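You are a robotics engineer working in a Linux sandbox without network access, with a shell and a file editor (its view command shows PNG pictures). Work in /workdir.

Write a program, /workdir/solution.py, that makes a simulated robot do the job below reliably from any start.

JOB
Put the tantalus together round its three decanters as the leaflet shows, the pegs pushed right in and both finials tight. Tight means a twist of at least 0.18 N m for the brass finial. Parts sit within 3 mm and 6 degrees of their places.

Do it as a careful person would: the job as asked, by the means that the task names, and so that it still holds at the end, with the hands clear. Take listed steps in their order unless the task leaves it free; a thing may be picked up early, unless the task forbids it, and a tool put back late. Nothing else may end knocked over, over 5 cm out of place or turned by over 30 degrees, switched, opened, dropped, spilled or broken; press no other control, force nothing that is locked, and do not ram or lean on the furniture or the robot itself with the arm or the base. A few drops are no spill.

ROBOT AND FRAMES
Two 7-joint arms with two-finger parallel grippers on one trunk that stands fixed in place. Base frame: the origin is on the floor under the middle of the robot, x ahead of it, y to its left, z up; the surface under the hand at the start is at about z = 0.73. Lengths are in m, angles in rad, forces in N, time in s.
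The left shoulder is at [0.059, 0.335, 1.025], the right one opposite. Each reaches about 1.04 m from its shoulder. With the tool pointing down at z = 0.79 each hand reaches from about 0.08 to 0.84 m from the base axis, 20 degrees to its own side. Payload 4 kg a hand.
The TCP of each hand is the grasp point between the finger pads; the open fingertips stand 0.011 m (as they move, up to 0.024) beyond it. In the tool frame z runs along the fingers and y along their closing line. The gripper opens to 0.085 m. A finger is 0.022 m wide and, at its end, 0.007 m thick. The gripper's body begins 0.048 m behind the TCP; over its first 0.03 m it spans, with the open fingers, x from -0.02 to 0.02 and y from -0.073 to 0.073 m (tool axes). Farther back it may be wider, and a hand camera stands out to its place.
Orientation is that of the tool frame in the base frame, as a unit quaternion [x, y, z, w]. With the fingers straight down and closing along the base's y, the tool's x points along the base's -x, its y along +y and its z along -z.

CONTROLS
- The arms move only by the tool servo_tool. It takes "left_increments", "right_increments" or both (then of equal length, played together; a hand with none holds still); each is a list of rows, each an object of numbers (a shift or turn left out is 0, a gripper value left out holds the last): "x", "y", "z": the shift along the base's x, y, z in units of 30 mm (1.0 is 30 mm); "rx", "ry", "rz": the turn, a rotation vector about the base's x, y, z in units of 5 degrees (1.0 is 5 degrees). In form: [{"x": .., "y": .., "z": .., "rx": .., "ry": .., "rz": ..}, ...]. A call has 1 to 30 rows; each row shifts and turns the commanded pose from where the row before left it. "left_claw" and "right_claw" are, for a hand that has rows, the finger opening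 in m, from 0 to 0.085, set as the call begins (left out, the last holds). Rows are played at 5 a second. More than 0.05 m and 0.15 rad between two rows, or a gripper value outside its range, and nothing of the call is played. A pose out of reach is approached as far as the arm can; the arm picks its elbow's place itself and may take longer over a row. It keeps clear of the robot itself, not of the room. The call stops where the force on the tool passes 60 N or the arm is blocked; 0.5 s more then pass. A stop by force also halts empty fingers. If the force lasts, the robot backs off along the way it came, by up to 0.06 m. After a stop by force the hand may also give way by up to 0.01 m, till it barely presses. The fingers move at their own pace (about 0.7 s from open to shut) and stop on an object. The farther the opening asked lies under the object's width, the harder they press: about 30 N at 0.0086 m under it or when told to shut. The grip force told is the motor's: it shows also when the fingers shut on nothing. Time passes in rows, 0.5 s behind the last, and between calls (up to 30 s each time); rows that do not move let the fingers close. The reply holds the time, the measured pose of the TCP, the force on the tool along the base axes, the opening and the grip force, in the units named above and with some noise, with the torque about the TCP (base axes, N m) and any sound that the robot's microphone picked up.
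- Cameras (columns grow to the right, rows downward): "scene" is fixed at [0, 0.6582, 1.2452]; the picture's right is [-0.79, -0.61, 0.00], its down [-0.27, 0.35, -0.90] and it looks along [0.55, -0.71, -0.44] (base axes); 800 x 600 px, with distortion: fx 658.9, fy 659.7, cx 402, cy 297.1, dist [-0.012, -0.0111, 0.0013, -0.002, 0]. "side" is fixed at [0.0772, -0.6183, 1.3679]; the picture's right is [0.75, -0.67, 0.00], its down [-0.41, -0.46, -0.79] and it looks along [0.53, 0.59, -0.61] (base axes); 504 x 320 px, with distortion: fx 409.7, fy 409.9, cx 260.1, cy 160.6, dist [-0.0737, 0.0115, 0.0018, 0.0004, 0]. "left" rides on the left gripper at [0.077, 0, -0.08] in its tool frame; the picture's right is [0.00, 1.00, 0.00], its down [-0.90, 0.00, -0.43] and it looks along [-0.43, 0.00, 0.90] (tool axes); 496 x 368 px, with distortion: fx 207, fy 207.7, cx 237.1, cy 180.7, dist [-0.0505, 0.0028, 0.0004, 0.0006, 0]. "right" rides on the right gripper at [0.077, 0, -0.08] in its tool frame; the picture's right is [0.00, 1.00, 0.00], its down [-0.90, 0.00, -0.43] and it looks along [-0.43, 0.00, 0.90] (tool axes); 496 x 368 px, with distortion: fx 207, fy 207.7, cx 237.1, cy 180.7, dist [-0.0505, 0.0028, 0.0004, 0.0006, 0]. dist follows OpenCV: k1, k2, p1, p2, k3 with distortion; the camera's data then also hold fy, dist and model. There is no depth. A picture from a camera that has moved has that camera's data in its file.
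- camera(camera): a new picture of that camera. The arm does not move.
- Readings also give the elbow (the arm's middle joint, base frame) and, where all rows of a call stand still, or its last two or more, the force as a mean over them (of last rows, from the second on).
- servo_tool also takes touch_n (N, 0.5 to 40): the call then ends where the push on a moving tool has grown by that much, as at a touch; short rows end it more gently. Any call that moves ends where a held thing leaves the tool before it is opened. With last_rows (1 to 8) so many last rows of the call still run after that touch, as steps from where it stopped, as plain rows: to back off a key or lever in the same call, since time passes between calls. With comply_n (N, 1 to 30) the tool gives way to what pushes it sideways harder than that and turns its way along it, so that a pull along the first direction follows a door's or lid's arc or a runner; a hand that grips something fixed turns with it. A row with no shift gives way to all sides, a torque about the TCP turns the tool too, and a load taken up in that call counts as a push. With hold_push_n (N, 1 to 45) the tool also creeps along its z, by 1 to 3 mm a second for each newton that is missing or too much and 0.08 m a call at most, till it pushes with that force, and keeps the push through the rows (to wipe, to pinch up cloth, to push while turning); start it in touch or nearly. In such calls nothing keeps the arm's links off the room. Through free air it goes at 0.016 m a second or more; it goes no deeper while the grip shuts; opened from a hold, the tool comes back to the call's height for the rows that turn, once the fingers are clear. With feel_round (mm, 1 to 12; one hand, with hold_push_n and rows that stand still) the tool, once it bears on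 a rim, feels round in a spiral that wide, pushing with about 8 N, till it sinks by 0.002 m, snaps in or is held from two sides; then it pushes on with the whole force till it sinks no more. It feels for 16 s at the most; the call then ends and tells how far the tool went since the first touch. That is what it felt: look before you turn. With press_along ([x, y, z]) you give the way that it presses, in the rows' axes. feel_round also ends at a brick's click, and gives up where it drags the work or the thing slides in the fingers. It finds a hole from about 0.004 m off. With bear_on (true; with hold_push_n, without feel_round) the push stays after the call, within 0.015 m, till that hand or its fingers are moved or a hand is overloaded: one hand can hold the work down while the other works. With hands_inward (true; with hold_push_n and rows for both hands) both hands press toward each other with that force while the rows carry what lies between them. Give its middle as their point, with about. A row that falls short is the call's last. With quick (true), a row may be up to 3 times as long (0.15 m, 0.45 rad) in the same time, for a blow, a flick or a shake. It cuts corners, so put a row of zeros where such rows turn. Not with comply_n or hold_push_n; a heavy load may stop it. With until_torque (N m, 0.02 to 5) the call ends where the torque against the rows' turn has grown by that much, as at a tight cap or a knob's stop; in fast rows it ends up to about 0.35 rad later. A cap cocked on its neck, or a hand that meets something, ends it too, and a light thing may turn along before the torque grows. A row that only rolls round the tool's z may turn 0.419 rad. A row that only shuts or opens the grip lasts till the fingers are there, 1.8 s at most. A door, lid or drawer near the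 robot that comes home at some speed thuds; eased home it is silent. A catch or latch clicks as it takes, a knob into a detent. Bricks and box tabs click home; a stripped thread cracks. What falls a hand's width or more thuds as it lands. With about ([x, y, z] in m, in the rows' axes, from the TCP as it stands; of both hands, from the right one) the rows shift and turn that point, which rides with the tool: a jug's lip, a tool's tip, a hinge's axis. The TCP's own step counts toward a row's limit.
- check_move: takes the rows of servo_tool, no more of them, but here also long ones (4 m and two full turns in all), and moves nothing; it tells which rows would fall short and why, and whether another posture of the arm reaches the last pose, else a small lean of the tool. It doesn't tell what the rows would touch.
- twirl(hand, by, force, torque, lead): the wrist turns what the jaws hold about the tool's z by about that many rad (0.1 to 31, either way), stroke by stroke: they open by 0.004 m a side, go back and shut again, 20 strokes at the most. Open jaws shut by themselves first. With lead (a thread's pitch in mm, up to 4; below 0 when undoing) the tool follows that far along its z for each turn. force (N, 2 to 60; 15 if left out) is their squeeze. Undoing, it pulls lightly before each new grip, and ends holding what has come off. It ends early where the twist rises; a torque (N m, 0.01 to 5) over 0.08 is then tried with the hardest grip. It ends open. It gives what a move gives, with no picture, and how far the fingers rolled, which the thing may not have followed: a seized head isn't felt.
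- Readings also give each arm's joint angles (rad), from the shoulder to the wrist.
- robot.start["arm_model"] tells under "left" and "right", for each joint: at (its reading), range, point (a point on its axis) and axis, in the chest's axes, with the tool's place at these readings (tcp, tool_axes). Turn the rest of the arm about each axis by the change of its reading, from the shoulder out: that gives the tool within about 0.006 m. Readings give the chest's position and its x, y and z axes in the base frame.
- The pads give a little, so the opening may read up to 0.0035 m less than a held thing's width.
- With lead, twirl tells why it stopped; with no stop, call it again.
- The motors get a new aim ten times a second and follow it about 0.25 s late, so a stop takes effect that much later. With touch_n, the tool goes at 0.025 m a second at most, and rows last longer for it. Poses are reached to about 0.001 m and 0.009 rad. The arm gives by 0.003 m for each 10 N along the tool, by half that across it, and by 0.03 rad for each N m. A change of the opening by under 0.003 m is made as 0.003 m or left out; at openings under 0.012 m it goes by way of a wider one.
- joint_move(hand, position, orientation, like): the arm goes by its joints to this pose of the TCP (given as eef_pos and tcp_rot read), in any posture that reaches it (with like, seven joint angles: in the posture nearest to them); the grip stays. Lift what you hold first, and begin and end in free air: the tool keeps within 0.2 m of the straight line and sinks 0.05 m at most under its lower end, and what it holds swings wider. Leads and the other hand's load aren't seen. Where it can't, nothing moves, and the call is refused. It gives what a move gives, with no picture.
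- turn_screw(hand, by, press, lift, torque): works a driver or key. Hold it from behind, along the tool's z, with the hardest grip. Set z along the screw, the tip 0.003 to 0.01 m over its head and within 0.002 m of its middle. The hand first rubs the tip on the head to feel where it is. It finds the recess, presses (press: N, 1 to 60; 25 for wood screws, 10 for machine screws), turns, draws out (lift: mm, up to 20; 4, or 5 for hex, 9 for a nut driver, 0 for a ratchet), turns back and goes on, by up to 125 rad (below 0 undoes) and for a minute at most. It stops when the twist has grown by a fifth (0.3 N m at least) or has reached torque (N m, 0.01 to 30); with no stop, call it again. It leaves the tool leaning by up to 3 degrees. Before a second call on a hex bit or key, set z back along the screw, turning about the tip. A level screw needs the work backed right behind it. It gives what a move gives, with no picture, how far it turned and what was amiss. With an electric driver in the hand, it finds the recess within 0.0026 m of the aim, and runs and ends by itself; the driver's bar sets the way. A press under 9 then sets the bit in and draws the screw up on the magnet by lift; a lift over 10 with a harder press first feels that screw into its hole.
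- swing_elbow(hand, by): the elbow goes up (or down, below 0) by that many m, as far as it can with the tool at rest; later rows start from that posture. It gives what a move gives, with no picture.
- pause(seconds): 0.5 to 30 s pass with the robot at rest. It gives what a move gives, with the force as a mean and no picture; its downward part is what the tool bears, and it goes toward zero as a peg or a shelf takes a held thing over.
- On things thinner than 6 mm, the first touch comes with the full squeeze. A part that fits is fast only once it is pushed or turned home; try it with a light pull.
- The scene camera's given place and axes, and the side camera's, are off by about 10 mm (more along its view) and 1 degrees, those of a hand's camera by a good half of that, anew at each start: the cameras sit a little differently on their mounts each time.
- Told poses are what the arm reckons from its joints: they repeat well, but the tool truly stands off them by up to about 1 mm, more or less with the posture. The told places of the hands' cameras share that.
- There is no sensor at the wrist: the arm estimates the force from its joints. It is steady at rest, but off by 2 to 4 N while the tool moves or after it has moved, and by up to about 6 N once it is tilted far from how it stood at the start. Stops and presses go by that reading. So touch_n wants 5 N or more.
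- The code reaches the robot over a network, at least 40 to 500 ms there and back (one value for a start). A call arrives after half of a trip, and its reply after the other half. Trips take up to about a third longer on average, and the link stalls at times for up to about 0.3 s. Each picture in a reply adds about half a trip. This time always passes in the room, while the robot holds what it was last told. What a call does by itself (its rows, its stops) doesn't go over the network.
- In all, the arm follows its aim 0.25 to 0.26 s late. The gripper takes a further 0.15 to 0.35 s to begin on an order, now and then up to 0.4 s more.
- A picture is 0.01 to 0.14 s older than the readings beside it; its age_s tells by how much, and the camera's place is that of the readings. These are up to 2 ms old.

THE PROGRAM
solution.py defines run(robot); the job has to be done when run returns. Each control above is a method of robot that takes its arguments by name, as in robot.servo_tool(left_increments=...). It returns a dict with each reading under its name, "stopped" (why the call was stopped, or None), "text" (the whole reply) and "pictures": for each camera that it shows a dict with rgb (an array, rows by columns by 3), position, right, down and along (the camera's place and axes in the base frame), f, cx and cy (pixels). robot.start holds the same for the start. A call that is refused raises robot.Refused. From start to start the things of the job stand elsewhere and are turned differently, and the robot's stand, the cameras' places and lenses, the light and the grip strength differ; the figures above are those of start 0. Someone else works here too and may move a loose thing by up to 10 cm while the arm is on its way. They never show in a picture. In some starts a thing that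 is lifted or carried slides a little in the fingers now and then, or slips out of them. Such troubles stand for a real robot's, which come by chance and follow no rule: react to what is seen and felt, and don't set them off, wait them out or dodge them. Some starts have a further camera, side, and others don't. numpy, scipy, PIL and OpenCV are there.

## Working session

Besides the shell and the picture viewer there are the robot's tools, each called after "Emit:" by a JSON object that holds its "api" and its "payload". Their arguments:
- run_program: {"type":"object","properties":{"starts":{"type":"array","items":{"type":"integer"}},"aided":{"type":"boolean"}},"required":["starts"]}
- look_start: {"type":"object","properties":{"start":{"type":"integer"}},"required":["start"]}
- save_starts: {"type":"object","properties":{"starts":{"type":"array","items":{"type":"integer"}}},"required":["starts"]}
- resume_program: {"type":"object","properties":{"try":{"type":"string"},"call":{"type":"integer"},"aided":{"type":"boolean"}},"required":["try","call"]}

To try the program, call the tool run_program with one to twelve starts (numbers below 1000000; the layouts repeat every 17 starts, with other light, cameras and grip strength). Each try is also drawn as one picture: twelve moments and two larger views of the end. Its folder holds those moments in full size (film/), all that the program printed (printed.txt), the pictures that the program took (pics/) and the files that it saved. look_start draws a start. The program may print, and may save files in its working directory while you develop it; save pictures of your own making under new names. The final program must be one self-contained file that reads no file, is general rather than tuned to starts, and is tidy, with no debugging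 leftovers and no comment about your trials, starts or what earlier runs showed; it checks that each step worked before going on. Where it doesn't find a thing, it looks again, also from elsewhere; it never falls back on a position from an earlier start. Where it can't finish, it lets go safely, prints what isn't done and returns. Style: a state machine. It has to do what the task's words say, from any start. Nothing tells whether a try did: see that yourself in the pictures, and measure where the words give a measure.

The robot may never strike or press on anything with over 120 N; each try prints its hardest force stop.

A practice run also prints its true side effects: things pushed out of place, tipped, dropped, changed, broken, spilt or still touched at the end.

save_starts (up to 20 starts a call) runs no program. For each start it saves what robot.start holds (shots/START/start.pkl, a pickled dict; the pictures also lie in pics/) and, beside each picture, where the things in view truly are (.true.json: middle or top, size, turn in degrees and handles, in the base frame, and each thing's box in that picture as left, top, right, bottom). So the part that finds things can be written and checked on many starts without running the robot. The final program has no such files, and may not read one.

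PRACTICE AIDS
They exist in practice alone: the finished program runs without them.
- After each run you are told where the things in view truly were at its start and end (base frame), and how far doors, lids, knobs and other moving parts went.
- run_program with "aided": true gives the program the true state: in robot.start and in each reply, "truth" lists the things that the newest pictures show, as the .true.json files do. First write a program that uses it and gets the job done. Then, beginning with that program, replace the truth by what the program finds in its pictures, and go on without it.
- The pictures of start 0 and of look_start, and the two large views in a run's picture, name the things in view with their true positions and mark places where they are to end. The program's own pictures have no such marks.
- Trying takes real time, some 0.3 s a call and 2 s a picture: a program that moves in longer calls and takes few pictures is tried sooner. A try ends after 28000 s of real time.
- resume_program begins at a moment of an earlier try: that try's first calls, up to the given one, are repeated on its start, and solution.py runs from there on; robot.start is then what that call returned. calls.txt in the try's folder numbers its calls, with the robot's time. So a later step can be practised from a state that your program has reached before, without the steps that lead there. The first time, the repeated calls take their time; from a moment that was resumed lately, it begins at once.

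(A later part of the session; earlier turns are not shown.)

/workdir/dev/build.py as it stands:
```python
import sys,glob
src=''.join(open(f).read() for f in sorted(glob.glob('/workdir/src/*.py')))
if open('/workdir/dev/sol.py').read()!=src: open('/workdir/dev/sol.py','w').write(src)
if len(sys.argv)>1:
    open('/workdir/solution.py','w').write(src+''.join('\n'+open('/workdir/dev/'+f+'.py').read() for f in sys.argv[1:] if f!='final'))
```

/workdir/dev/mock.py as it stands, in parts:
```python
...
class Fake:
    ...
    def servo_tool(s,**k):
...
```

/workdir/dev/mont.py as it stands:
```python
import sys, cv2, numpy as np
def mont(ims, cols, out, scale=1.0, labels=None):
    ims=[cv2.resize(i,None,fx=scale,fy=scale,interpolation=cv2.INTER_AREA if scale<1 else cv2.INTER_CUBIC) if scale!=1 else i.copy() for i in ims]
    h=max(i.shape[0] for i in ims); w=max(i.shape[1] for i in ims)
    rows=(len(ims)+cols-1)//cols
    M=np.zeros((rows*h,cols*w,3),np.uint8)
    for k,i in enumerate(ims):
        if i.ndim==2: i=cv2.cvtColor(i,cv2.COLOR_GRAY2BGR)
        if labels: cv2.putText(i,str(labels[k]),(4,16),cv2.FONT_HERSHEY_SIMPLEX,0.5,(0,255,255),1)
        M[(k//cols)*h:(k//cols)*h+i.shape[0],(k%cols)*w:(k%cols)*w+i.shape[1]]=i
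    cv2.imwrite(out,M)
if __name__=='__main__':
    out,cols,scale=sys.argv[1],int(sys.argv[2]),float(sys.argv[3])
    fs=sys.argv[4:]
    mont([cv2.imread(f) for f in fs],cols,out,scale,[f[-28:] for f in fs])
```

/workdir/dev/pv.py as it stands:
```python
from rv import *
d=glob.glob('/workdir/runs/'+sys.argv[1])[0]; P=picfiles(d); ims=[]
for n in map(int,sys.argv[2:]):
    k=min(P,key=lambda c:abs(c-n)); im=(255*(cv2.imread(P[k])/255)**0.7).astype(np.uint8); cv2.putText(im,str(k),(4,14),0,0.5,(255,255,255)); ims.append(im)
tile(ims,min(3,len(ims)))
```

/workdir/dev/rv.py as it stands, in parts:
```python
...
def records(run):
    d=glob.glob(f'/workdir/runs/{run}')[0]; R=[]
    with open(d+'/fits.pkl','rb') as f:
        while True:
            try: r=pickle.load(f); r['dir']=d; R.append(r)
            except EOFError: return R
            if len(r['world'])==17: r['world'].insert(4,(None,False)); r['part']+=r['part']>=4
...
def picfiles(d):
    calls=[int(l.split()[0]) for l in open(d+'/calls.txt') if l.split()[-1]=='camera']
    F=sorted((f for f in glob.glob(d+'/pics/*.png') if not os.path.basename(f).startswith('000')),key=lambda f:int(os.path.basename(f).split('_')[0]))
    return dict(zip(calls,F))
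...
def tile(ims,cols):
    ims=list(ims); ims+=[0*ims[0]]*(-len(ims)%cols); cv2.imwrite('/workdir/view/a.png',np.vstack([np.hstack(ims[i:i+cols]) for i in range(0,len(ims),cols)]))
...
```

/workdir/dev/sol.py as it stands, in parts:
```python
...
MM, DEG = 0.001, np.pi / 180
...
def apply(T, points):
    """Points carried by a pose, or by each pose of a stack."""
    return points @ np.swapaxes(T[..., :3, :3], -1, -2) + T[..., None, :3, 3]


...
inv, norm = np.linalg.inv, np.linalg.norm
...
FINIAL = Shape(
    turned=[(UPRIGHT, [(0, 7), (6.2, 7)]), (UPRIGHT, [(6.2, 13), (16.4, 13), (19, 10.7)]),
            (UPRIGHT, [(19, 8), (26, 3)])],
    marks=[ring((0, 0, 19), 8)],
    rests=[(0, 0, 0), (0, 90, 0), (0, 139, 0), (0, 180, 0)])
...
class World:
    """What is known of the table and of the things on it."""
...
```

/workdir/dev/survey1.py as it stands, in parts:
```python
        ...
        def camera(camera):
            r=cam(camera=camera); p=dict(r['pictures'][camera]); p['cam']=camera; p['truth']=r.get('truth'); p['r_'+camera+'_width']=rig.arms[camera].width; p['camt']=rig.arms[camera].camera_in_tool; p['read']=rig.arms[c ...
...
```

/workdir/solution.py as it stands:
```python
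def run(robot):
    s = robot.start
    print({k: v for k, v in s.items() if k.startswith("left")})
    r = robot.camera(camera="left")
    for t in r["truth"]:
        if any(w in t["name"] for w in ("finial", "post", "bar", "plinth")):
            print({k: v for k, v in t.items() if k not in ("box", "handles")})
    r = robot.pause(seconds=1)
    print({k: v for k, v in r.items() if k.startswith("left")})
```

View /workdir/view/a.png

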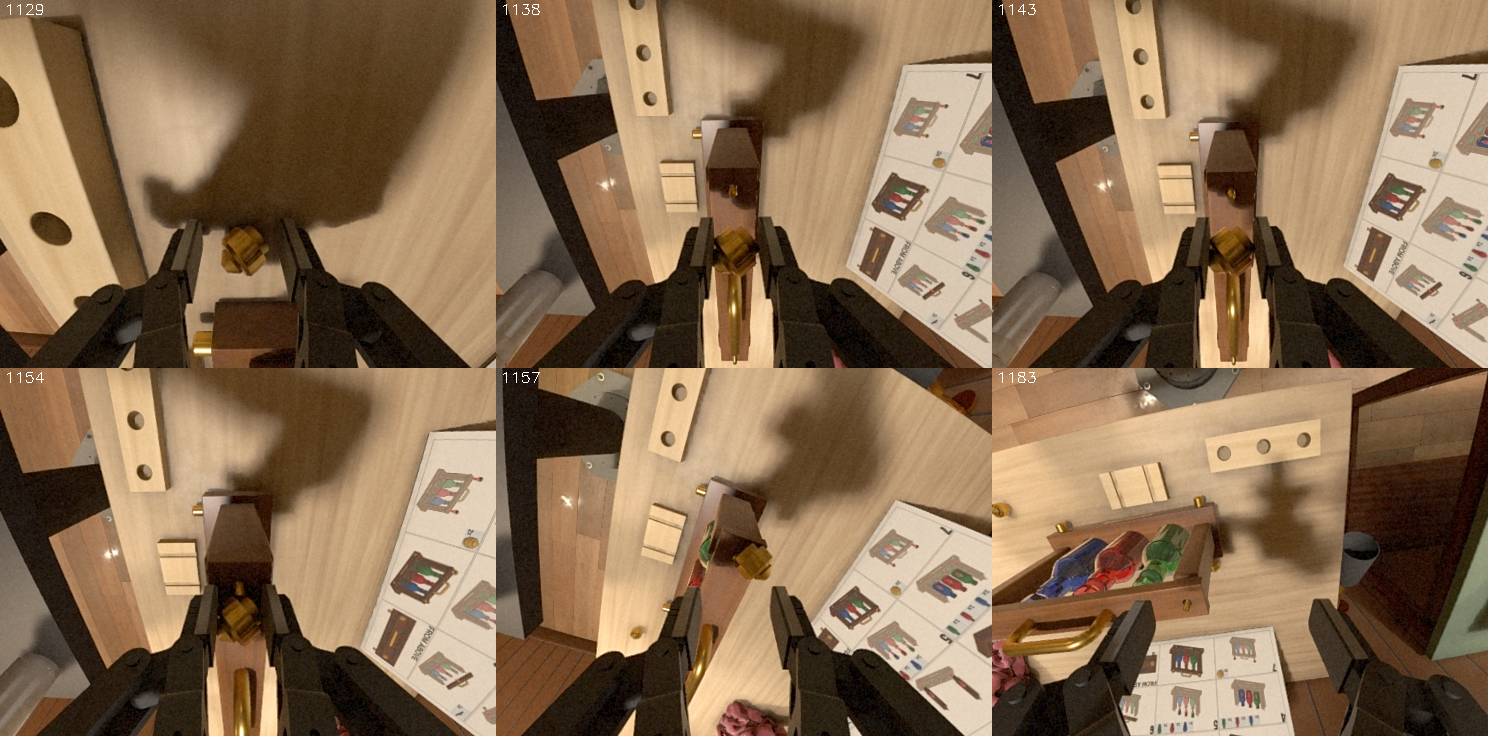

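Emit:
{"api": "resume_program", "payload": {"try": "031_start115", "call": 997, "aided": true}}

```text
start 115: the program ran to its end; ended at 1747 s after 2 calls; force stops 0; side effects: tan finial is still touched; picture: runs/032_start115/film.png
truly, at the start (base frame, m): tantalus plinth middle [0.623, 0.055, 0.747], turned -88.0 degrees; green decanter middle [0.753, 0.239, 0.797], turned -171.0 degrees; green stopper middle [0.529, -0.062, 0.756], turned 129.0 degrees; red decanter middle [0.548, 0.285, 0.797], turned 86.0 degrees; red stopper middle [0.552, 0.371, 0.756], turned 119.0 degrees; blue decanter middle [0.652, 0.321, 0.797], turned -42.0 degrees; blue stopper middle [0.524, 0.141, 0.756], turned 97.0 degrees; locking bar middle [0.765, 0.042, 0.759], turned -91.0 degrees; end post middle [0.712, -0.154, 0.753], turned 78.0 degrees; brass peg middle [0.485, 0.068, 0.746], turned 90.0 degrees; end post middle [0.625, -0.268, 0.753], turned 86.0 degrees; brass peg middle [0.485, 0.012, 0.746], turned 90.0 degrees; brass finial middle [0.56, -0.19, 0.743], turned 83.0 degrees; brass finial middle [0.432, -0.139, 0.743], turned 135.0 degrees
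truly, at the end (base frame, m): tantalus plinth middle [0.596, 0.014, 0.747], turned -88.0 degrees; green decanter middle [0.595, 0.086, 0.817], turned -165.0 degrees; green stopper middle [0.595, 0.086, 0.893], turned 130.0 degrees; red decanter middle [0.596, 0.014, 0.817], turned 91.0 degrees; red stopper middle [0.596, 0.014, 0.893], turned 125.0 degrees; blue decanter middle [0.598, -0.058, 0.817], turned -43.0 degrees; blue stopper middle [0.598, -0.058, 0.893], turned 99.0 degrees; locking bar middle [0.597, 0.014, 0.952], turned 92.0 degrees; end post middle [0.592, 0.142, 0.843], turned 92.0 degrees; brass peg middle [0.572, 0.141, 0.749], turned 92.0 degrees; end post middle [0.601, -0.115, 0.842], turned 92.0 degrees; brass peg middle [0.581, -0.115, 0.749], turned 92.0 degrees; brass finial middle [0.592, 0.139, 0.961], turned 107.0 degrees; brass finial middle [0.474, -0.254, 0.743], turned 135.0 degrees; tantalus leaflet middle [0.951, 0.048, 0.863], turned -96.0 degrees
{'left_eef_pos': [0.5921, 0.1416, 0.9747], 'left_tcp_rot': [0.719, -0.695, -0.006, -0.002], 'left_force': [-1.3, -1.8, 1.4], 'left_mean force': [-1.53, -1.81, 1.25], 'left_moment': [0.34, -0.16, 0.31], 'left_width': 0.0251, 'left_finger_force': 26.5, 'left_joint angles': [0.419, 0.668, 0.152, 1.133, -0.086, 1.354, 1.257], 'left_elbow': [0.301, 0.229, 1.355], "left joints allow a turn about the tool's z of": [2.269, -4.887]}
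{'name': 'tantalus plinth', 'centre': [0.596, 0.014, 0.747], 'size': [0.304, 0.095, 0.034], 'yaw': -88.0, 'tilt': 0, 'foot_top_z': [0.73, 0.764]}
{'name': 'locking bar', 'centre': [0.597, 0.014, 0.952], 'size': [0.292, 0.038, 0.058], 'yaw': 92.0, 'tilt': 0, 'foot_top_z': [0.923, 0.981]}
{'name': 'end post', 'centre': [0.592, 0.142, 0.843], 'size': [0.026, 0.046, 0.211], 'yaw': 92.0, 'tilt': 0, 'foot_top_z': [0.737, 0.948]}
{'name': 'end post', 'centre': [0.601, -0.115, 0.843], 'size': [0.026, 0.046, 0.211], 'yaw': 92.0, 'tilt': 0, 'foot_top_z': [0.737, 0.948]}
{'name': 'brass finial', 'centre': [0.592, 0.139, 0.961], 'size': [0.026, 0.026, 0.026], 'yaw': 107.0, 'tilt': 0, 'foot_top_z': [0.948, 0.974]}
{'name': 'brass finial', 'centre': [0.474, -0.254, 0.743], 'size': [0.026, 0.026, 0.026], 'yaw': 135.0, 'tilt': 0, 'foot_top_z': [0.73, 0.756]}
{'left_eef_pos': [0.5921, 0.1417, 0.9747], 'left_tcp_rot': [0.719, -0.695, -0.006, -0.002], 'left_force': [-1.3, -1.8, 1.3], 'left_mean force': [-1.29, -1.83, 1.32], 'left_moment': [0.35, -0.16, 0.31], 'left_width': 0.0251, 'left_finger_force': 26.8, 'left_joint angles': [0.419, 0.668, 0.152, 1.133, -0.086, 1.354, 1.257], 'left_elbow': [0.301, 0.229, 1.355]}
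```

```bash
cd /workdir && cp backup/solution_030_final.py solution.py && cd dev && cat sv.py rv.py; python3 - <<'EOF'
from rv import *
P=picfiles('/workdir/runs/031_start109'); print([(k,P[k].split('_')[-1][0]) for k in sorted(P) if 990<k<1370])
EOF
```

```text
"""offline replay of a run's first survey from its pictures"""
from rv import *
def rawviews(run,count=20):
    d=glob.glob(f'/workdir/runs/{run}')[0]; M={h:np.eye(4) for h in HANDS}; V=[]
    for n,f in list(picfiles(d).items())[:count]:
        h='left' if 'left' in f else 'right'; p=json.load(open(f[:-4]+'.json')); p['rgb']=cv2.imread(f)[...,::-1]
        v=View(p,M[h],camera_pose(p)@inv(CAMT),0.085); v.hand=h; v.n=n; v.high=v.tool[2,3]>1.0 and v.tool[2,2]<-0.99; V.append(v)
    L={h:table_light([v for v in V if v.high and v.hand==h]) for h in HANDS}
    for v in V: v.sort_colours(L[v.hand])
    return V,M,L
class Replay(Job):
    def __init__(s,run):
        s.V,s.M,s.lights=rawviews(run); s.world=World(); s.keep_free=[]; s.steps=leaflet(s.world); s.rounds=Counter(survey=1)
        s.arms={h:type('A',(),dict(hand=h,mount=s.M[h]))() for h in HANDS}
    def look_over(s,arm,k): return [v for v in s.V if v.high and v.hand==arm.hand]
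    def look_round(s,p,d,hands=None): return [v for v in s.V if not v.high and v.hand in hands] if hands else []
def replay(run):
    j=Replay(run)
    try: j.survey()
    except Setback as e: print(run,e)
    return j
def mapimage(j):
    w=j.world; seen=Volume([v for v in j.V if v.high]).cells[COLOURS.index('table'),:,:,0].astype(np.float32)
    im=np.dstack([seen*160]*3).astype(np.uint8); im[w.table>0,1]=230; im[footprints(w.around())>0]=(0,0,255)
    (r0,r1),(c0,c1)=to_cells(w.top); cv2.rectangle(im,(int(c0),int(r0)),(int(c1),int(r1)),(255,0,255))
    return cv2.resize(im[::-1,::-1],None,fx=1.7,fy=1.7,interpolation=cv2.INTER_NEAREST)
if __name__=='__main__':
    ims=[]
    for run in sys.argv[1:]:
        j=replay(run); im=mapimage(j).copy(); cv2.putText(im,run,(4,14),0,0.5,(255,255,255)); ims.append(im); print(run,j.world.top.ravel())
    tile(ims,3)
from util import *
def records(run):
    d=glob.glob(f'/workdir/runs/{run}')[0]; R=[]
    with open(d+'/fits.pkl','rb') as f:
        while True:
            try: r=pickle.load(f); r['dir']=d; R.append(r)
            except EOFError: return R
            if len(r['world'])==17: r['world'].insert(4,(None,False)); r['part']+=r['part']>=4
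@functools.cache
def picfiles(d):
    calls=[int(l.split()[0]) for l in open(d+'/calls.txt') if l.split()[-1]=='camera']
    F=sorted((f for f in glob.glob(d+'/pics/*.png') if not os.path.basename(f).startswith('000')),key=lambda f:int(os.path.basename(f).split('_')[0]))
    return dict(zip(calls,F))
def view(r,meta):
    n,hand,told,tool,width=meta
    f=picfiles(r['dir'])[n]; p=json.load(open(f[:-4]+'.json')); p['rgb']=cv2.imread(f)[...,::-1]
    v=View(p,r['mounts'][hand],tool,width); v.told=told; v.sort_colours(r['lights'][hand]); v.n=n; return v
def restore(r):
    w=World()
    for p,(pose,sure) in zip(w.parts,r['world']): p.pose,p.sure=pose,sure
    return w,w.parts[r['part']],[view(r,m) for m in r['views']]
def shot(r,sc=3,half=70,names=None,full=False,k=-1,gam=0.6):
    w,p,V=restore(r); p.pose=r['pose']; v=V[k]; im=canvas(v,sc,gam)
    for q in [p]+[q for q in w.around(p) if names and any(n in q.name for n in names)]:
        t=Trace(v,q.shape,q.pose,w.around(q),3)
        if len(t.local):
            o,wt=t.match(1.0); ok=(wt>0.2)&(abs(o)<0.9); dots(im,t.pixels[ok],sc,(0,255,0)); dots(im,t.pixels[~ok],sc,(255,0,255))
    im=im if full else crop(im,v,p.centre,half,sc).copy()
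    cv2.putText(im,f"{r['n']} {p.name} {r['quality'] or 0:.2f}",(4,14),0,0.5,(255,255,255)); return im
def find(R,n,name=''):
    W=World(); return [r for r in R if r['n']==n and name in W.parts[r['part']].name][0]
def tile(ims,cols):
    ims=list(ims); ims+=[0*ims[0]]*(-len(ims)%cols); cv2.imwrite('/workdir/view/a.png',np.vstack([np.hstack(ims[i:i+cols]) for i in range(0,len(ims),cols)]))
def survey_views(R,r,a,b):
    cit={}
    for q in R:
        for (n,hand,told,tool,width) in q['views']: cit[hand]=inv(tool)@told
    V=[]
    for n,f in picfiles(r['dir']).items():
        if a<=n<=b:
            hand='left' if 'left' in f else 'right'; told=camera_pose(json.load(open(f[:-4]+'.json')))
            V.append(view(r,(n,hand,told,told@inv(cit.get(hand,list(cit.values())[0])),0.085)))
    return V
if __name__=='__main__':
    R=records(sys.argv[1]); half=int(sys.argv[2]); ims=[]
    for a in sys.argv[3:]:
        n,name,*more=a.split(':'); ims.append(shot(find(R,int(n),name),sc=2 if half==0 else max(1,round(200/half)),half=half,names=more,full=half==0))
    tile(ims,min(len(ims),2 if half==0 else 4))
[(993, 'l'), (996, 'l'), (999, 'l'), (1002, 'l'), (1008, 'l'), (1013, 'l'), (1018, 'l'), (1027, 'l'), (1033, 'l'), (1046, 'l'), (1049, 'l'), (1052, 'l'), (1055, 'l'), (1058, 'l'), (1062, 'l'), (1068, 'r'), (1071, 'r'), (1074, 'r'), (1077, 'r'), (1080, 'r'), (1083, 'r'), (1090, 'l'), (1095, 'l'), (1098, 'l'), (1104, 'l'), (1113, 'l'), (1119, 'l'), (1123, 'l'), (1129, 'l'), (1138, 'l'), (1143, 'l'), (1154, 'l'), (1157, 'l'), (1183, 'l'), (1186, 'l'), (1189, 'l'), (1192, 'l'), (1195, 'l'), (1198, 'l'), (1203, 'r'), (1206, 'r'), (1209, 'r'), (1212, 'r'), (1215, 'r'), (1218, 'r'), (1224, 'l'), (1227, 'l'), (1230, 'l'), (1233, 'l'), (1239, 'r'), (1244, 'l'), (1247, 'l'), (1250, 'l'),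 (1254, 'l'), (1258, 'l'), (1262, 'l'), (1265, 'l'), (1269, 'l'), (1274, 'l'), (1280, 'l'), (1289, 'l'), (1295, 'l'), (1301, 'l'), (1306, 'l'), (1312, 'l'), (1322, 'l'), (1328, 'l'), (1333, 'l'), (1339, 'l'), (1348, 'l'), (1353, 'l'), (1355, 'l'), (1367, 'l')]
```

```bash
cd /workdir/dev && python3 pv.py 031_start109 999 1008 1018 1027 1033 1090 1095 1098 1104 1113 1119 1123
```

```text
(no output)
```

View /workdir/view/a.png

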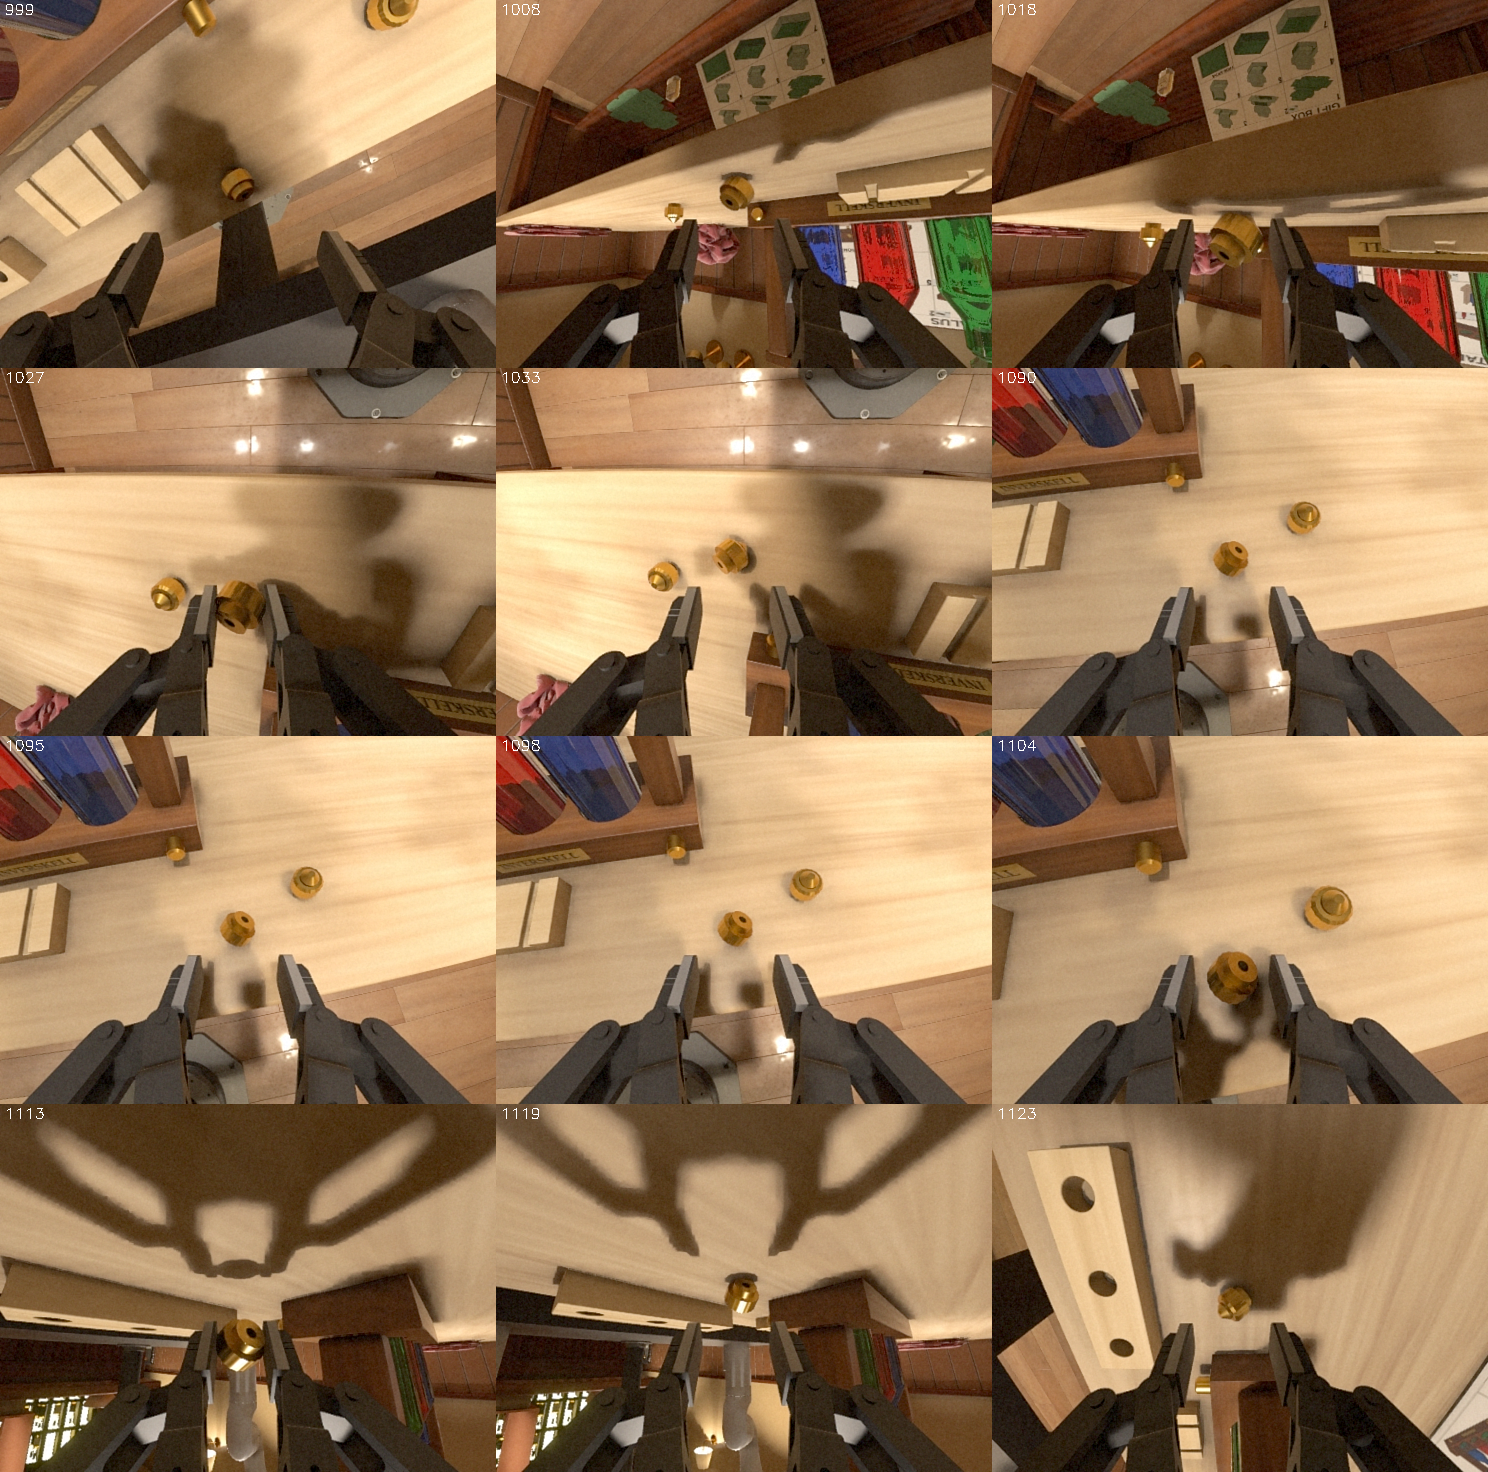

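```bash
cd /workdir; cat > solution.py <<'EOF'
def run(robot):
    def show(r):
        print({k: v for k, v in r.items() if not k.startswith(("right", "chest")) and k not in ("text", "pictures", "truth", "left_elbow", "left_joint angles", "left_tcp_rot")})
        r = robot.camera(camera="left")
        print("   ", [(t["centre"], t["tilt"]) for t in r["truth"] if any(w in t["name"] for w in ("finial", "post", "plinth")) and t["centre"][1] > 0])
    for k in range(2):
        show(robot.servo_tool(left_increments=[{"x": 0.0}] * 5, hold_push_n=8, feel_round=5))
        robot.servo_tool(left_increments=[{"z": 0.08}, {"x": 0.0}, {"x": 0.0}])
EOF
```

```text
(no output)
```

Emit:
{"api": "resume_program", "payload": {"try": "031_start115", "call": 997, "aided": true}}

```text
start 115: the program ran to its end; ended at 1782 s after 6 calls; force stops 0; side effects: tan finial is still touched; picture: runs/033_start115/film.png
truly, at the start (base frame, m): tantalus plinth middle [0.623, 0.055, 0.747], turned -88.0 degrees; green decanter middle [0.753, 0.239, 0.797], turned -171.0 degrees; green stopper middle [0.529, -0.062, 0.756], turned 129.0 degrees; red decanter middle [0.548, 0.285, 0.797], turned 86.0 degrees; red stopper middle [0.552, 0.371, 0.756], turned 119.0 degrees; blue decanter middle [0.652, 0.321, 0.797], turned -42.0 degrees; blue stopper middle [0.524, 0.141, 0.756], turned 97.0 degrees; locking bar middle [0.765, 0.042, 0.759], turned -91.0 degrees; end post middle [0.712, -0.154, 0.753], turned 78.0 degrees; brass peg middle [0.485, 0.068, 0.746], turned 90.0 degrees; end post middle [0.625, -0.268, 0.753], turned 86.0 degrees; brass peg middle [0.485, 0.012, 0.746], turned 90.0 degrees; brass finial middle [0.56, -0.19, 0.743], turned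 83.0 degrees; brass finial middle [0.432, -0.139, 0.743], turned 135.0 degrees
truly, at the end (base frame, m): tantalus plinth middle [0.596, 0.014, 0.747], turned -88.0 degrees; green decanter middle [0.595, 0.086, 0.817], turned -165.0 degrees; green stopper middle [0.595, 0.086, 0.893], turned 130.0 degrees; red decanter middle [0.596, 0.014, 0.817], turned 91.0 degrees; red stopper middle [0.596, 0.014, 0.893], turned 125.0 degrees; blue decanter middle [0.598, -0.058, 0.817], turned -43.0 degrees; blue stopper middle [0.598, -0.058, 0.893], turned 99.0 degrees; locking bar middle [0.597, 0.013, 0.952], turned 92.0 degrees; end post middle [0.591, 0.142, 0.842], turned 93.0 degrees; brass peg middle [0.571, 0.141, 0.749], turned 92.0 degrees; end post middle [0.601, -0.114, 0.842], turned 92.0 degrees; brass peg middle [0.581, -0.115, 0.749], turned 92.0 degrees; brass finial middle [0.581, 0.145, 0.961], turned 107.0 degrees; brass finial middle [0.474, -0.254, 0.743], turned 135.0 degrees; tantalus leaflet middle [0.951, 0.048, 0.863], turned -96.0 degrees
{'stopped': None, 'time': 1761.7, 'left_eef_pos': [0.5879, 0.143, 0.9751], 'left_force': [1.4, -3.2, 7.2], 'left_mean force': [-0.73, -0.94, 8.74], 'left_moment': [0.31, -0.01, 0.24], 'left_width': 0.0251, 'left_finger_force': 26.8, "left joints allow a turn about the tool's z of": [2.269, -4.887], 'the left tool went since the first touch': [-0.0045, 0.0017, 0.0004]}
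    [([0.596, 0.014, 0.747], 0), ([0.59, 0.142, 0.843], 1), ([0.588, 0.14, 0.961], 1)]
{'stopped': None, 'time': 1780.5, 'left_eef_pos': [0.5819, 0.1463, 0.9751], 'left_force': [0.7, -3.6, 7.5], 'left_mean force': [-0.58, -1.03, 8.32], 'left_moment': [0.35, -0.24, 0.27], 'left_width': 0.0251, 'left_finger_force': 27.3, "left joints allow a turn about the tool's z of": [2.443, -4.887], 'the left tool went since the first touch': [-0.0052, 0.0018, 0.0005]}
    [([0.596, 0.014, 0.747], 0), ([0.589, 0.142, 0.843], 2), ([0.582, 0.144, 0.961], 1)]
```

```bash
cd /workdir && cp backup/solution_030_final.py solution.py && cd dev && python3 - <<'EOF'
from rv import *
for run,a in (('030_start103',1050),('030_start107',1330)):
    P=picfiles('/workdir/runs/'+run); print(' '.join(f"{k}{P[k].split('_')[-1][0]}" for k in sorted(P) if k>a))
EOF
grep -h twirl ../runs/030_start103/calls.txt ../runs/030_start107/calls.txt | tr '\n' ';'
```

```text
1056l 1062l 1067l 1072l 1080l 1082l 1087l 1092l 1103l 1105l 1110l 1117l 1119l 1124l 1135l 1137l 1142l 1147l 1158l 1160l 1165l 1167l 1178l 1180l 1184l 1189l 1196l 1198l 1201l 1212l 1214l 1219l 1227l 1229l 1234l 1245l 1247l 1252l 1259l 1261l 1265l 1276l 1278l 1280l 1291l 1293l 1298l 1308l 1314l 1324l 1329l 1333l 1336l 1339l 1342l 1345l 1350r 1354r 1358r 1361r 1364r 1367r 1373l 1378l 1384l 1389l 1393l 1399l 1402l 1421r 1427r 1436r 1440r 1452r 1455r 1477r 1481r 1484r 1487r 1492l 1496l 1499l 1502l 1505l 1509l 1515r 1519r 1522r 1525r 1528r 1531r
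1331r 1355r 1357r 1362r 1393r 1396r 1424r 1430r 1441r 1444r 1447r 1452r 1457r 1465r 1467r 1472r 1474r 1479r 1490r 1492r 1495r 1498r 1503r 1507r 1510r 1517r 1519r 1525r 1533r 1536r 1539r 1544r 1555r 1557r 1562r 1567r 1572r 1580r 1582r 1586r 1591r 1596r 1607r 1609r 1614r 1619r 1624r 1635r 1637r 1642r 1647r 1652r 1663r 1665r 1670r 1675r 1680r 1691r 1693r 1698r 1706r 1708r 1713r 1716r 1727r 1729r 1734r 1739r 1744r 1755r 1758r 1762r 1764r 1774r 1781r 1788l 1794l 1803l 1808l 1817l 1820l 1842r 1847r 1856r 1858r 1867r 1870r 1896r 1900r 1903r 1906r 1911l 1915l 1918l 1921l 1924l 1927l 1933r 1937r 1940r 1943r 1946r 1949r
1400 2163.0 s twirl;1411 2236.6 s twirl;1412 2296.4 s twirl;1413 2351.1 s twirl;1453 2415.9 s twirl;1470 2511.3 s twirl;1471 2570.6 s twirl;1472 2625.8 s twirl;1818 3500.5 s twirl;1832 3583.8 s twirl;1833 3644.0 s twirl;1834 3700.9 s twirl;1868 3770.1 s twirl;1889 3877.2 s twirl;1890 3937.1 s twirl;1891 3991.5 s twirl;
```

```bash
cd /workdir/dev && cat > pz.py <<'EOF'
from rv import *
d=glob.glob('/workdir/runs/'+sys.argv[1])[0]; P=picfiles(d); ims=[]
x0,y0,w,h=map(int,sys.argv[2].split(','))
for n in map(int,sys.argv[3:]):
    k=min(P,key=lambda c:abs(c-n)); im=(255*(cv2.imread(P[k])/255)**0.7).astype(np.uint8)[y0:y0+h,x0:x0+w]; im=cv2.resize(im,None,fx=300/w,fy=300/w,interpolation=cv2.INTER_CUBIC); cv2.putText(im,str(k),(4,14),0,0.5,(255,255,255)); ims.append(im)
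tile(ims,min(5,len(ims)))
EOF
python3 - <<'EOF'
from rv import *
P=picfiles('/workdir/runs/030_start103'); print(' '.join(f"{k}{P[k].split('_')[-1][0]}" for k in sorted(P) if 930<k<1060))
EOF
python3 pv.py 030_start107 1430 1441 1444 1447 1457 1465 1555 1680 1774 && cp ../view/a.png ../view/b.png; python3 pz.py 030_start103 180,160,120,120 985 995 1005 1015 1025 1035 1045 1056 1080 1291 1378 1384 1389 1393 1399
```

```text
932r 939r 941r 946r 951r 956r 967r 969r 974r 985r 987r 992r 1003r 1005r 1008r 1019r 1022r 1026r 1032r 1043r 1050r 1056l
```

View /workdir/view/a.png

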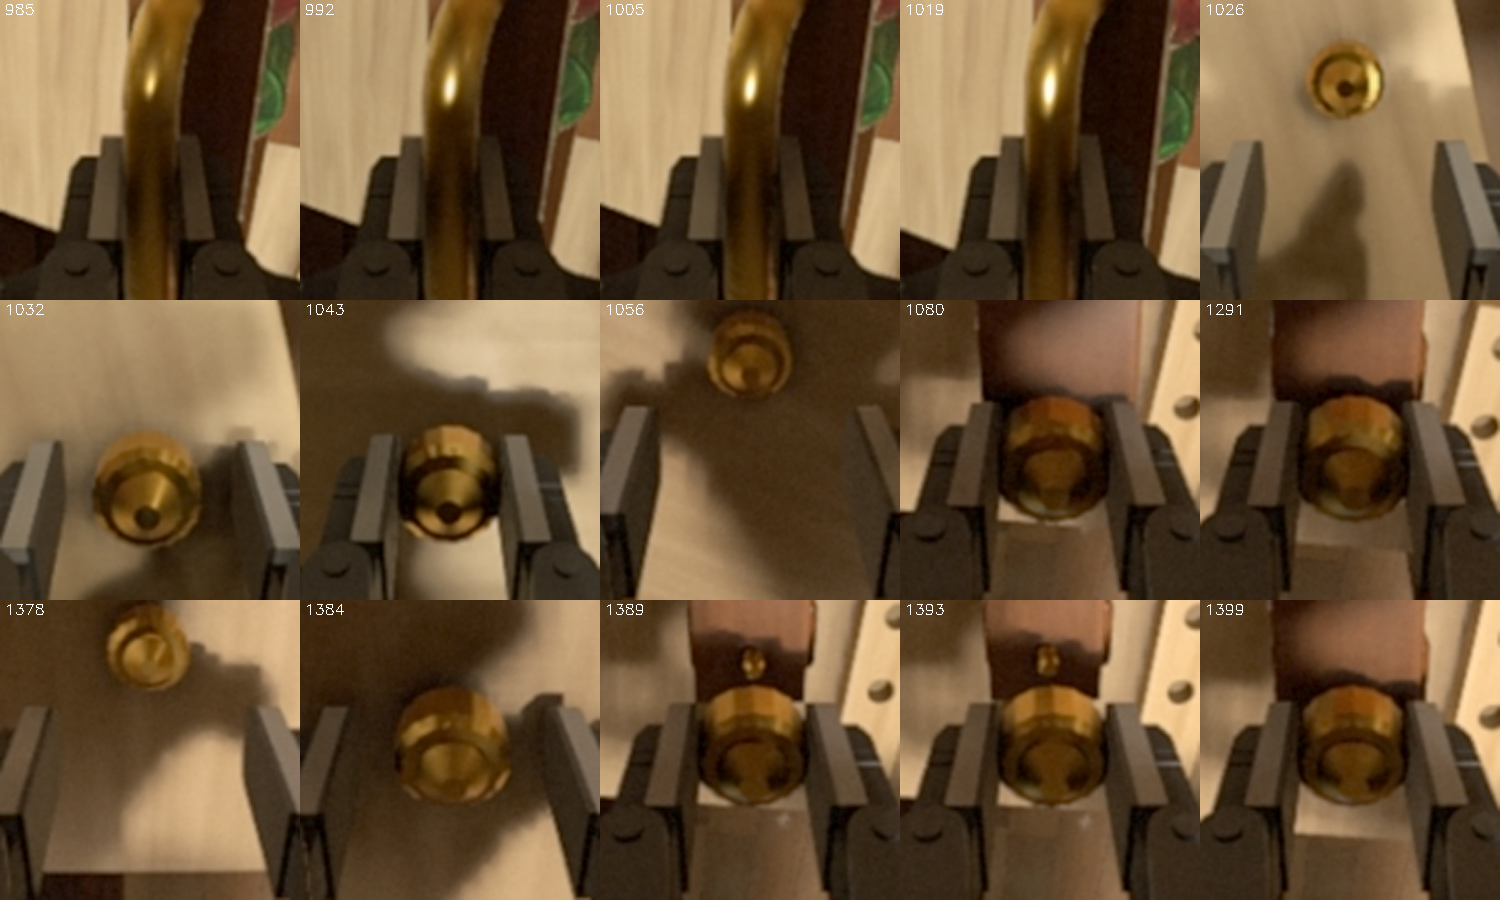

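View /workdir/view/b.png

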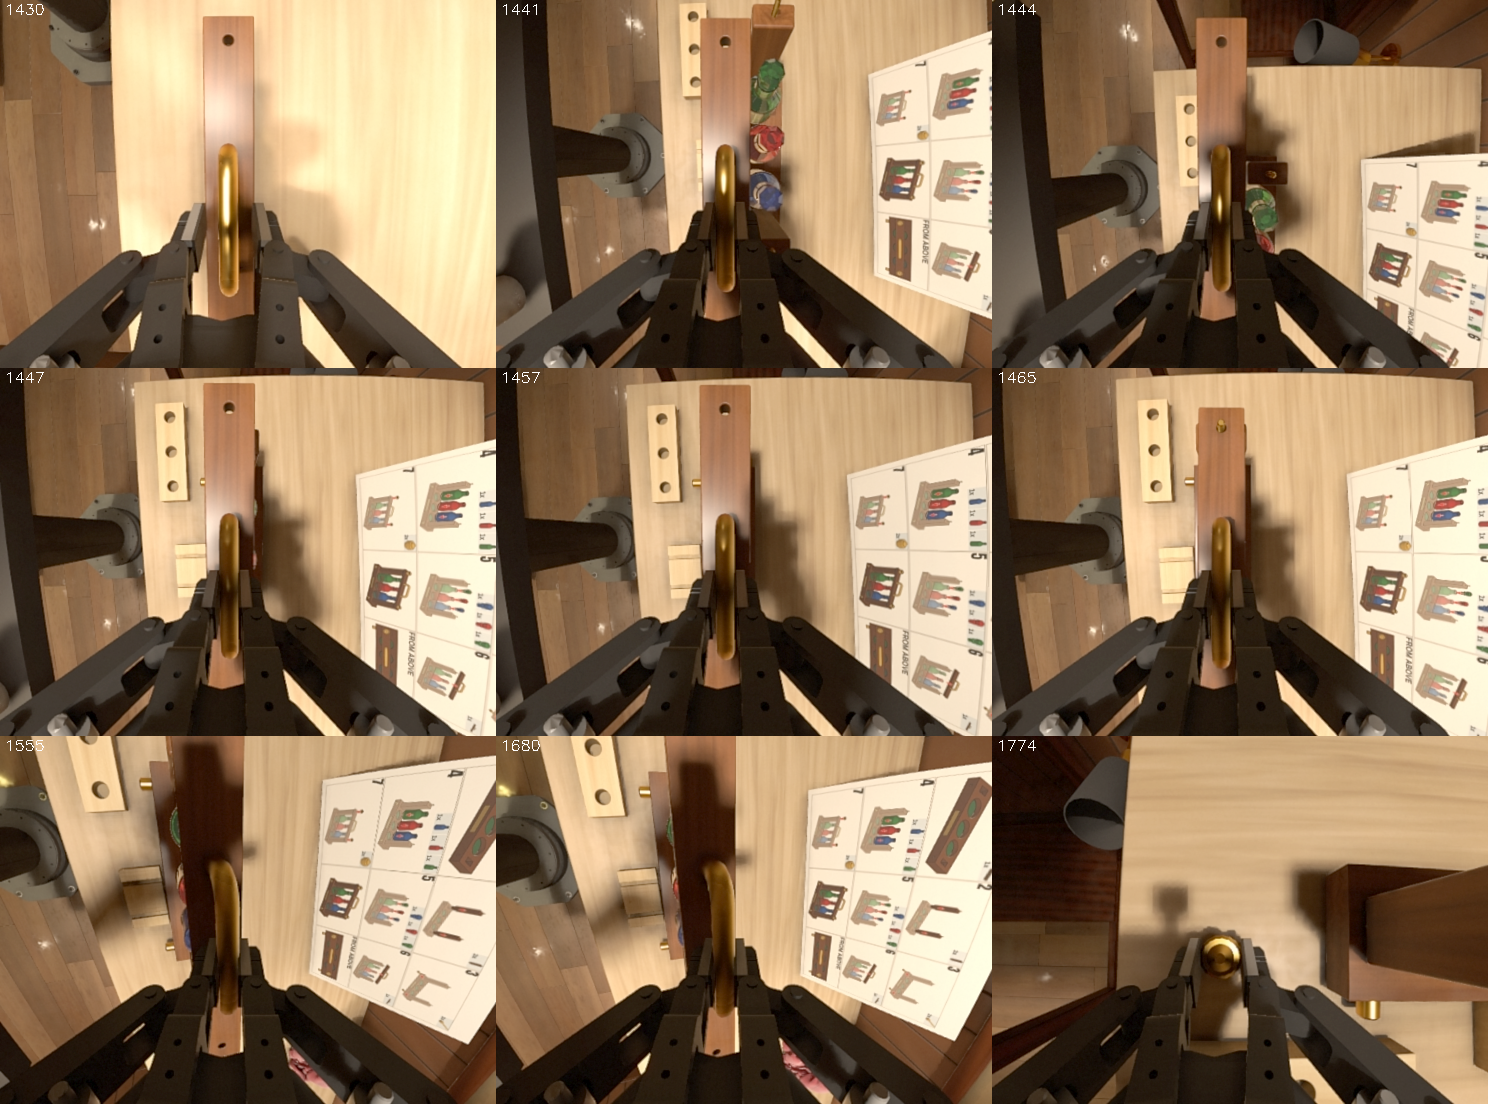

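```bash
cd /workdir/dev && cat util.py | head -60; ls ../runs/*/fits.pkl | wc -l; ls -d ../runs/*/pics | wc -l; df -h /workdir | tail -1; cat > t100.py <<'EOF'
from rv import *
import os
out=[]
for f in sorted(glob.glob('/workdir/runs/02[3-9]*/fits.pkl')):
    d=os.path.dirname(f)
    if not os.path.isdir(d+'/pics'): continue
    W=World()
    for r in records(os.path.basename(d)):
        if W.parts[r['part']].name!='finial' or not r['truth']: continue
        c=apply(r['pose'],FINIAL.middle)[0]
        L=[t for t in r['truth'] if t['name']=='brass finial']
        if not L: continue
        t=min(L,key=lambda t:norm(c-t['centre'])); r['t']=t; out.append(r)
pickle.dump(out,open('/tmp/fin.pkl','wb'))
for kind in ('follow','load'):
    E=np.array([(apply(r['pose'],FINIAL.middle)[0]-r['t']['centre'])@r['views'][-1][3][:3,:3]/MM for r in out if r['kind']==kind and r['t']['tilt']<3 and r['views'][-1][3][2,2]<-0.99 and (kind=='load' or r['t']['centre'][2]<0.8)])
    print(kind,len(E),np.percentile(E,[1,5,25,50,75,95,99],axis=0).T.round(1))
print(sum(r['t']['tilt']>30 for r in out if r['kind']=='follow'))
EOF
python3 t100.py
```

```text
import sys,os,pickle,json,glob,time
sys.path.insert(0,'/workdir/dev')
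os.system('python3 /workdir/dev/build.py')
from sol import *
from mont import mont
np.set_printoptions(suppress=True,precision=2,linewidth=200)
def load(run): return pickle.load(open(glob.glob(f'/workdir/runs/{run}*/shots.pkl')[0],'rb'))
def toolof(r,h,pre=''):
    T=shift(r[pre+h+'_eef_pos']); T[:3,:3]=Rotation.from_quat(r[pre+h+'_tcp_rot']).as_matrix(); return T
def oldview(s,mount):
    h=s['cam']; C=shift(s['position']); C[:3,:3]=np.c_[s['right'],s['down'],s['along']]
    v=View(s,mount,C@inv(CAMT),s.get('r_'+h+'_width',0.085)); v.truth=s.get('truth'); return v
CAMT=shift((0.077,0,-0.08)); CAMT[:3,:3]=np.c_[Y,unit(np.array([-0.9023,0,-0.431])),unit(np.array([-0.431,0,0.9023]))]
def canvas(v,sc=2,gam=0.8,mask=False):
    im=(((v.rgb/255.)**gam)*255).astype(np.uint8)[...,::-1].copy()
    if mask: im[...,0][v.open==0]=120
    return cv2.resize(im,None,fx=sc,fy=sc,interpolation=cv2.INTER_CUBIC)
def dots(im,px,sc=2,col=(0,255,255)):
    for u in (px+.5)*sc-.5:
        if abs(u).max()<1e4: cv2.circle(im,(int(round(u[0]*8)),int(round(u[1]*8))),6,col,-1,cv2.LINE_AA,3)
def overlay(v,parts,sc=2,mask=False,gam=0.8):
    im=canvas(v,sc,gam,mask); parts=[p for p in parts if p.pose is not None]
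    for p in parts:
        t=Trace(v,p.shape,p.pose,[q for q in parts if q is not p],3)
        if len(t.local):
            o,w=t.match(1.0); ok=(w>0.2)&(abs(o)<0.9)
            dots(im,t.pixels[ok],sc,(0,255,0)); dots(im,t.pixels[~ok],sc,(255,0,255))
    return im
def crop(im,v,P,half,sc):
    c=np.round(v.project(np.array(P)[None])[0]*sc).astype(int); h=int(half*sc)
    im=cv2.copyMakeBorder(im,h,h,h,h,0); c=np.clip(c,0,[im.shape[1]-2*h,im.shape[0]-2*h]); return im[c[1]:c[1]+2*h,c[0]:c[0]+2*h]
SH={'tantalus plinth':(PLINTH,'wood'),'end post':(POST,'wood'),'locking bar':(BAR,'wood'),'brass peg':(PEG,'brass'),'brass finial':(FINIAL,'brass'),'tantalus leaflet':(LEAFLET,'paper')}
for c in ('red','green','blue'): SH[c+' decanter']=(DECANTER,c); SH[c+' stopper']=(STOPPER,c)
def truepart(t):
    """pose from a truth entry (axis direction of lying round things is a guess from yaw)"""
    sh,c=SH[t['name']]; p=Part(t['name'],sh,c); yaw=t['yaw']*DEG; tilt=t.get('tilt',0)*DEG
    if sh is POST and tilt>0.5: R=turn(Z*yaw)@turn(X*np.pi/2)
    elif sh is PEG: R=turn(Z*(yaw-np.pi/2))@turn(Y*tilt)
    elif sh is LEAFLET: R=turn(Z*(yaw+np.pi/2))@turn(Y*36*DEG)
    elif sh.round: R=turn(Z*(yaw-np.pi/2))@turn(Y*tilt)
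    else: R=turn(Z*yaw)
    p.pose=shift(t['centre'])@R@shift(-sh.middle*(1 if sh is not BAR else np.array([1,1,29/27.75]))); return p
M0=moved(np.eye(4),np.array([-2.24,-2.92,7.61,3.44,4.98,0.37])*1e-3)

def fitdims(make,x0,groups,prior=3.0,iters=6):
    """groups: list of (pose, firmness, views, others)"""
    from scipy.spatial import cKDTree
    x=np.array(x0,float); poses=[g[0].copy() for g in groups]; n=len(x)
    for it in range(iters):
        sp=[2.5,2,1.5,1.2,1,1][min(it,5)]; part=Part('p',make(x),'x'); TG=[]
        for gi,(p0,F,views,others) in enumerate(groups):
            for v in views:
                t=Trace(v,part.shape,poses[gi],others,5)
                if len(t.local)<6: continue
                o,w=t.match(sp); TG.append((gi,v,t.pixels+o[:,None]*t.normal,t.normal,w,t.local))
        def res(shape,poses):
            out=[]
            for gi,v,q,nn,w,loc in TG:
                E=shape.edges(apply(inv(poses[gi]),v.pose[:3,3])[0]); k=cKDTree(E[:,:3]).query(loc)[1]
                E=carried(poses[gi],E[k]); px=v.project(E[:,:3]); al=unit(v.project(E[:,:3]+1e-4*E[:,3:6])-px); m=al[:,::-1]*(-1,1); m*=np.sign((m*nn).sum(1))[:,None]
78
89
/dev/vda        252G  6.1G   76G   8% /
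follow 234 [[-1.8 -1.4 -0.7 -0.3  0.1  0.7  1.3]
 [-1.2 -0.9 -0.4  0.   0.4  0.8  1.3]
 [-0.  -0.  -0.   0.   0.   0.   0. ]]
load 351 [[-1.7 -1.2 -0.6 -0.2  0.2  1.2  3. ]
 [-0.9 -0.7 -0.3  0.   0.4  0.8  1.1]
 [-6.1 -1.5 -0.4 -0.1  0.1  0.5  0.7]]
0
```

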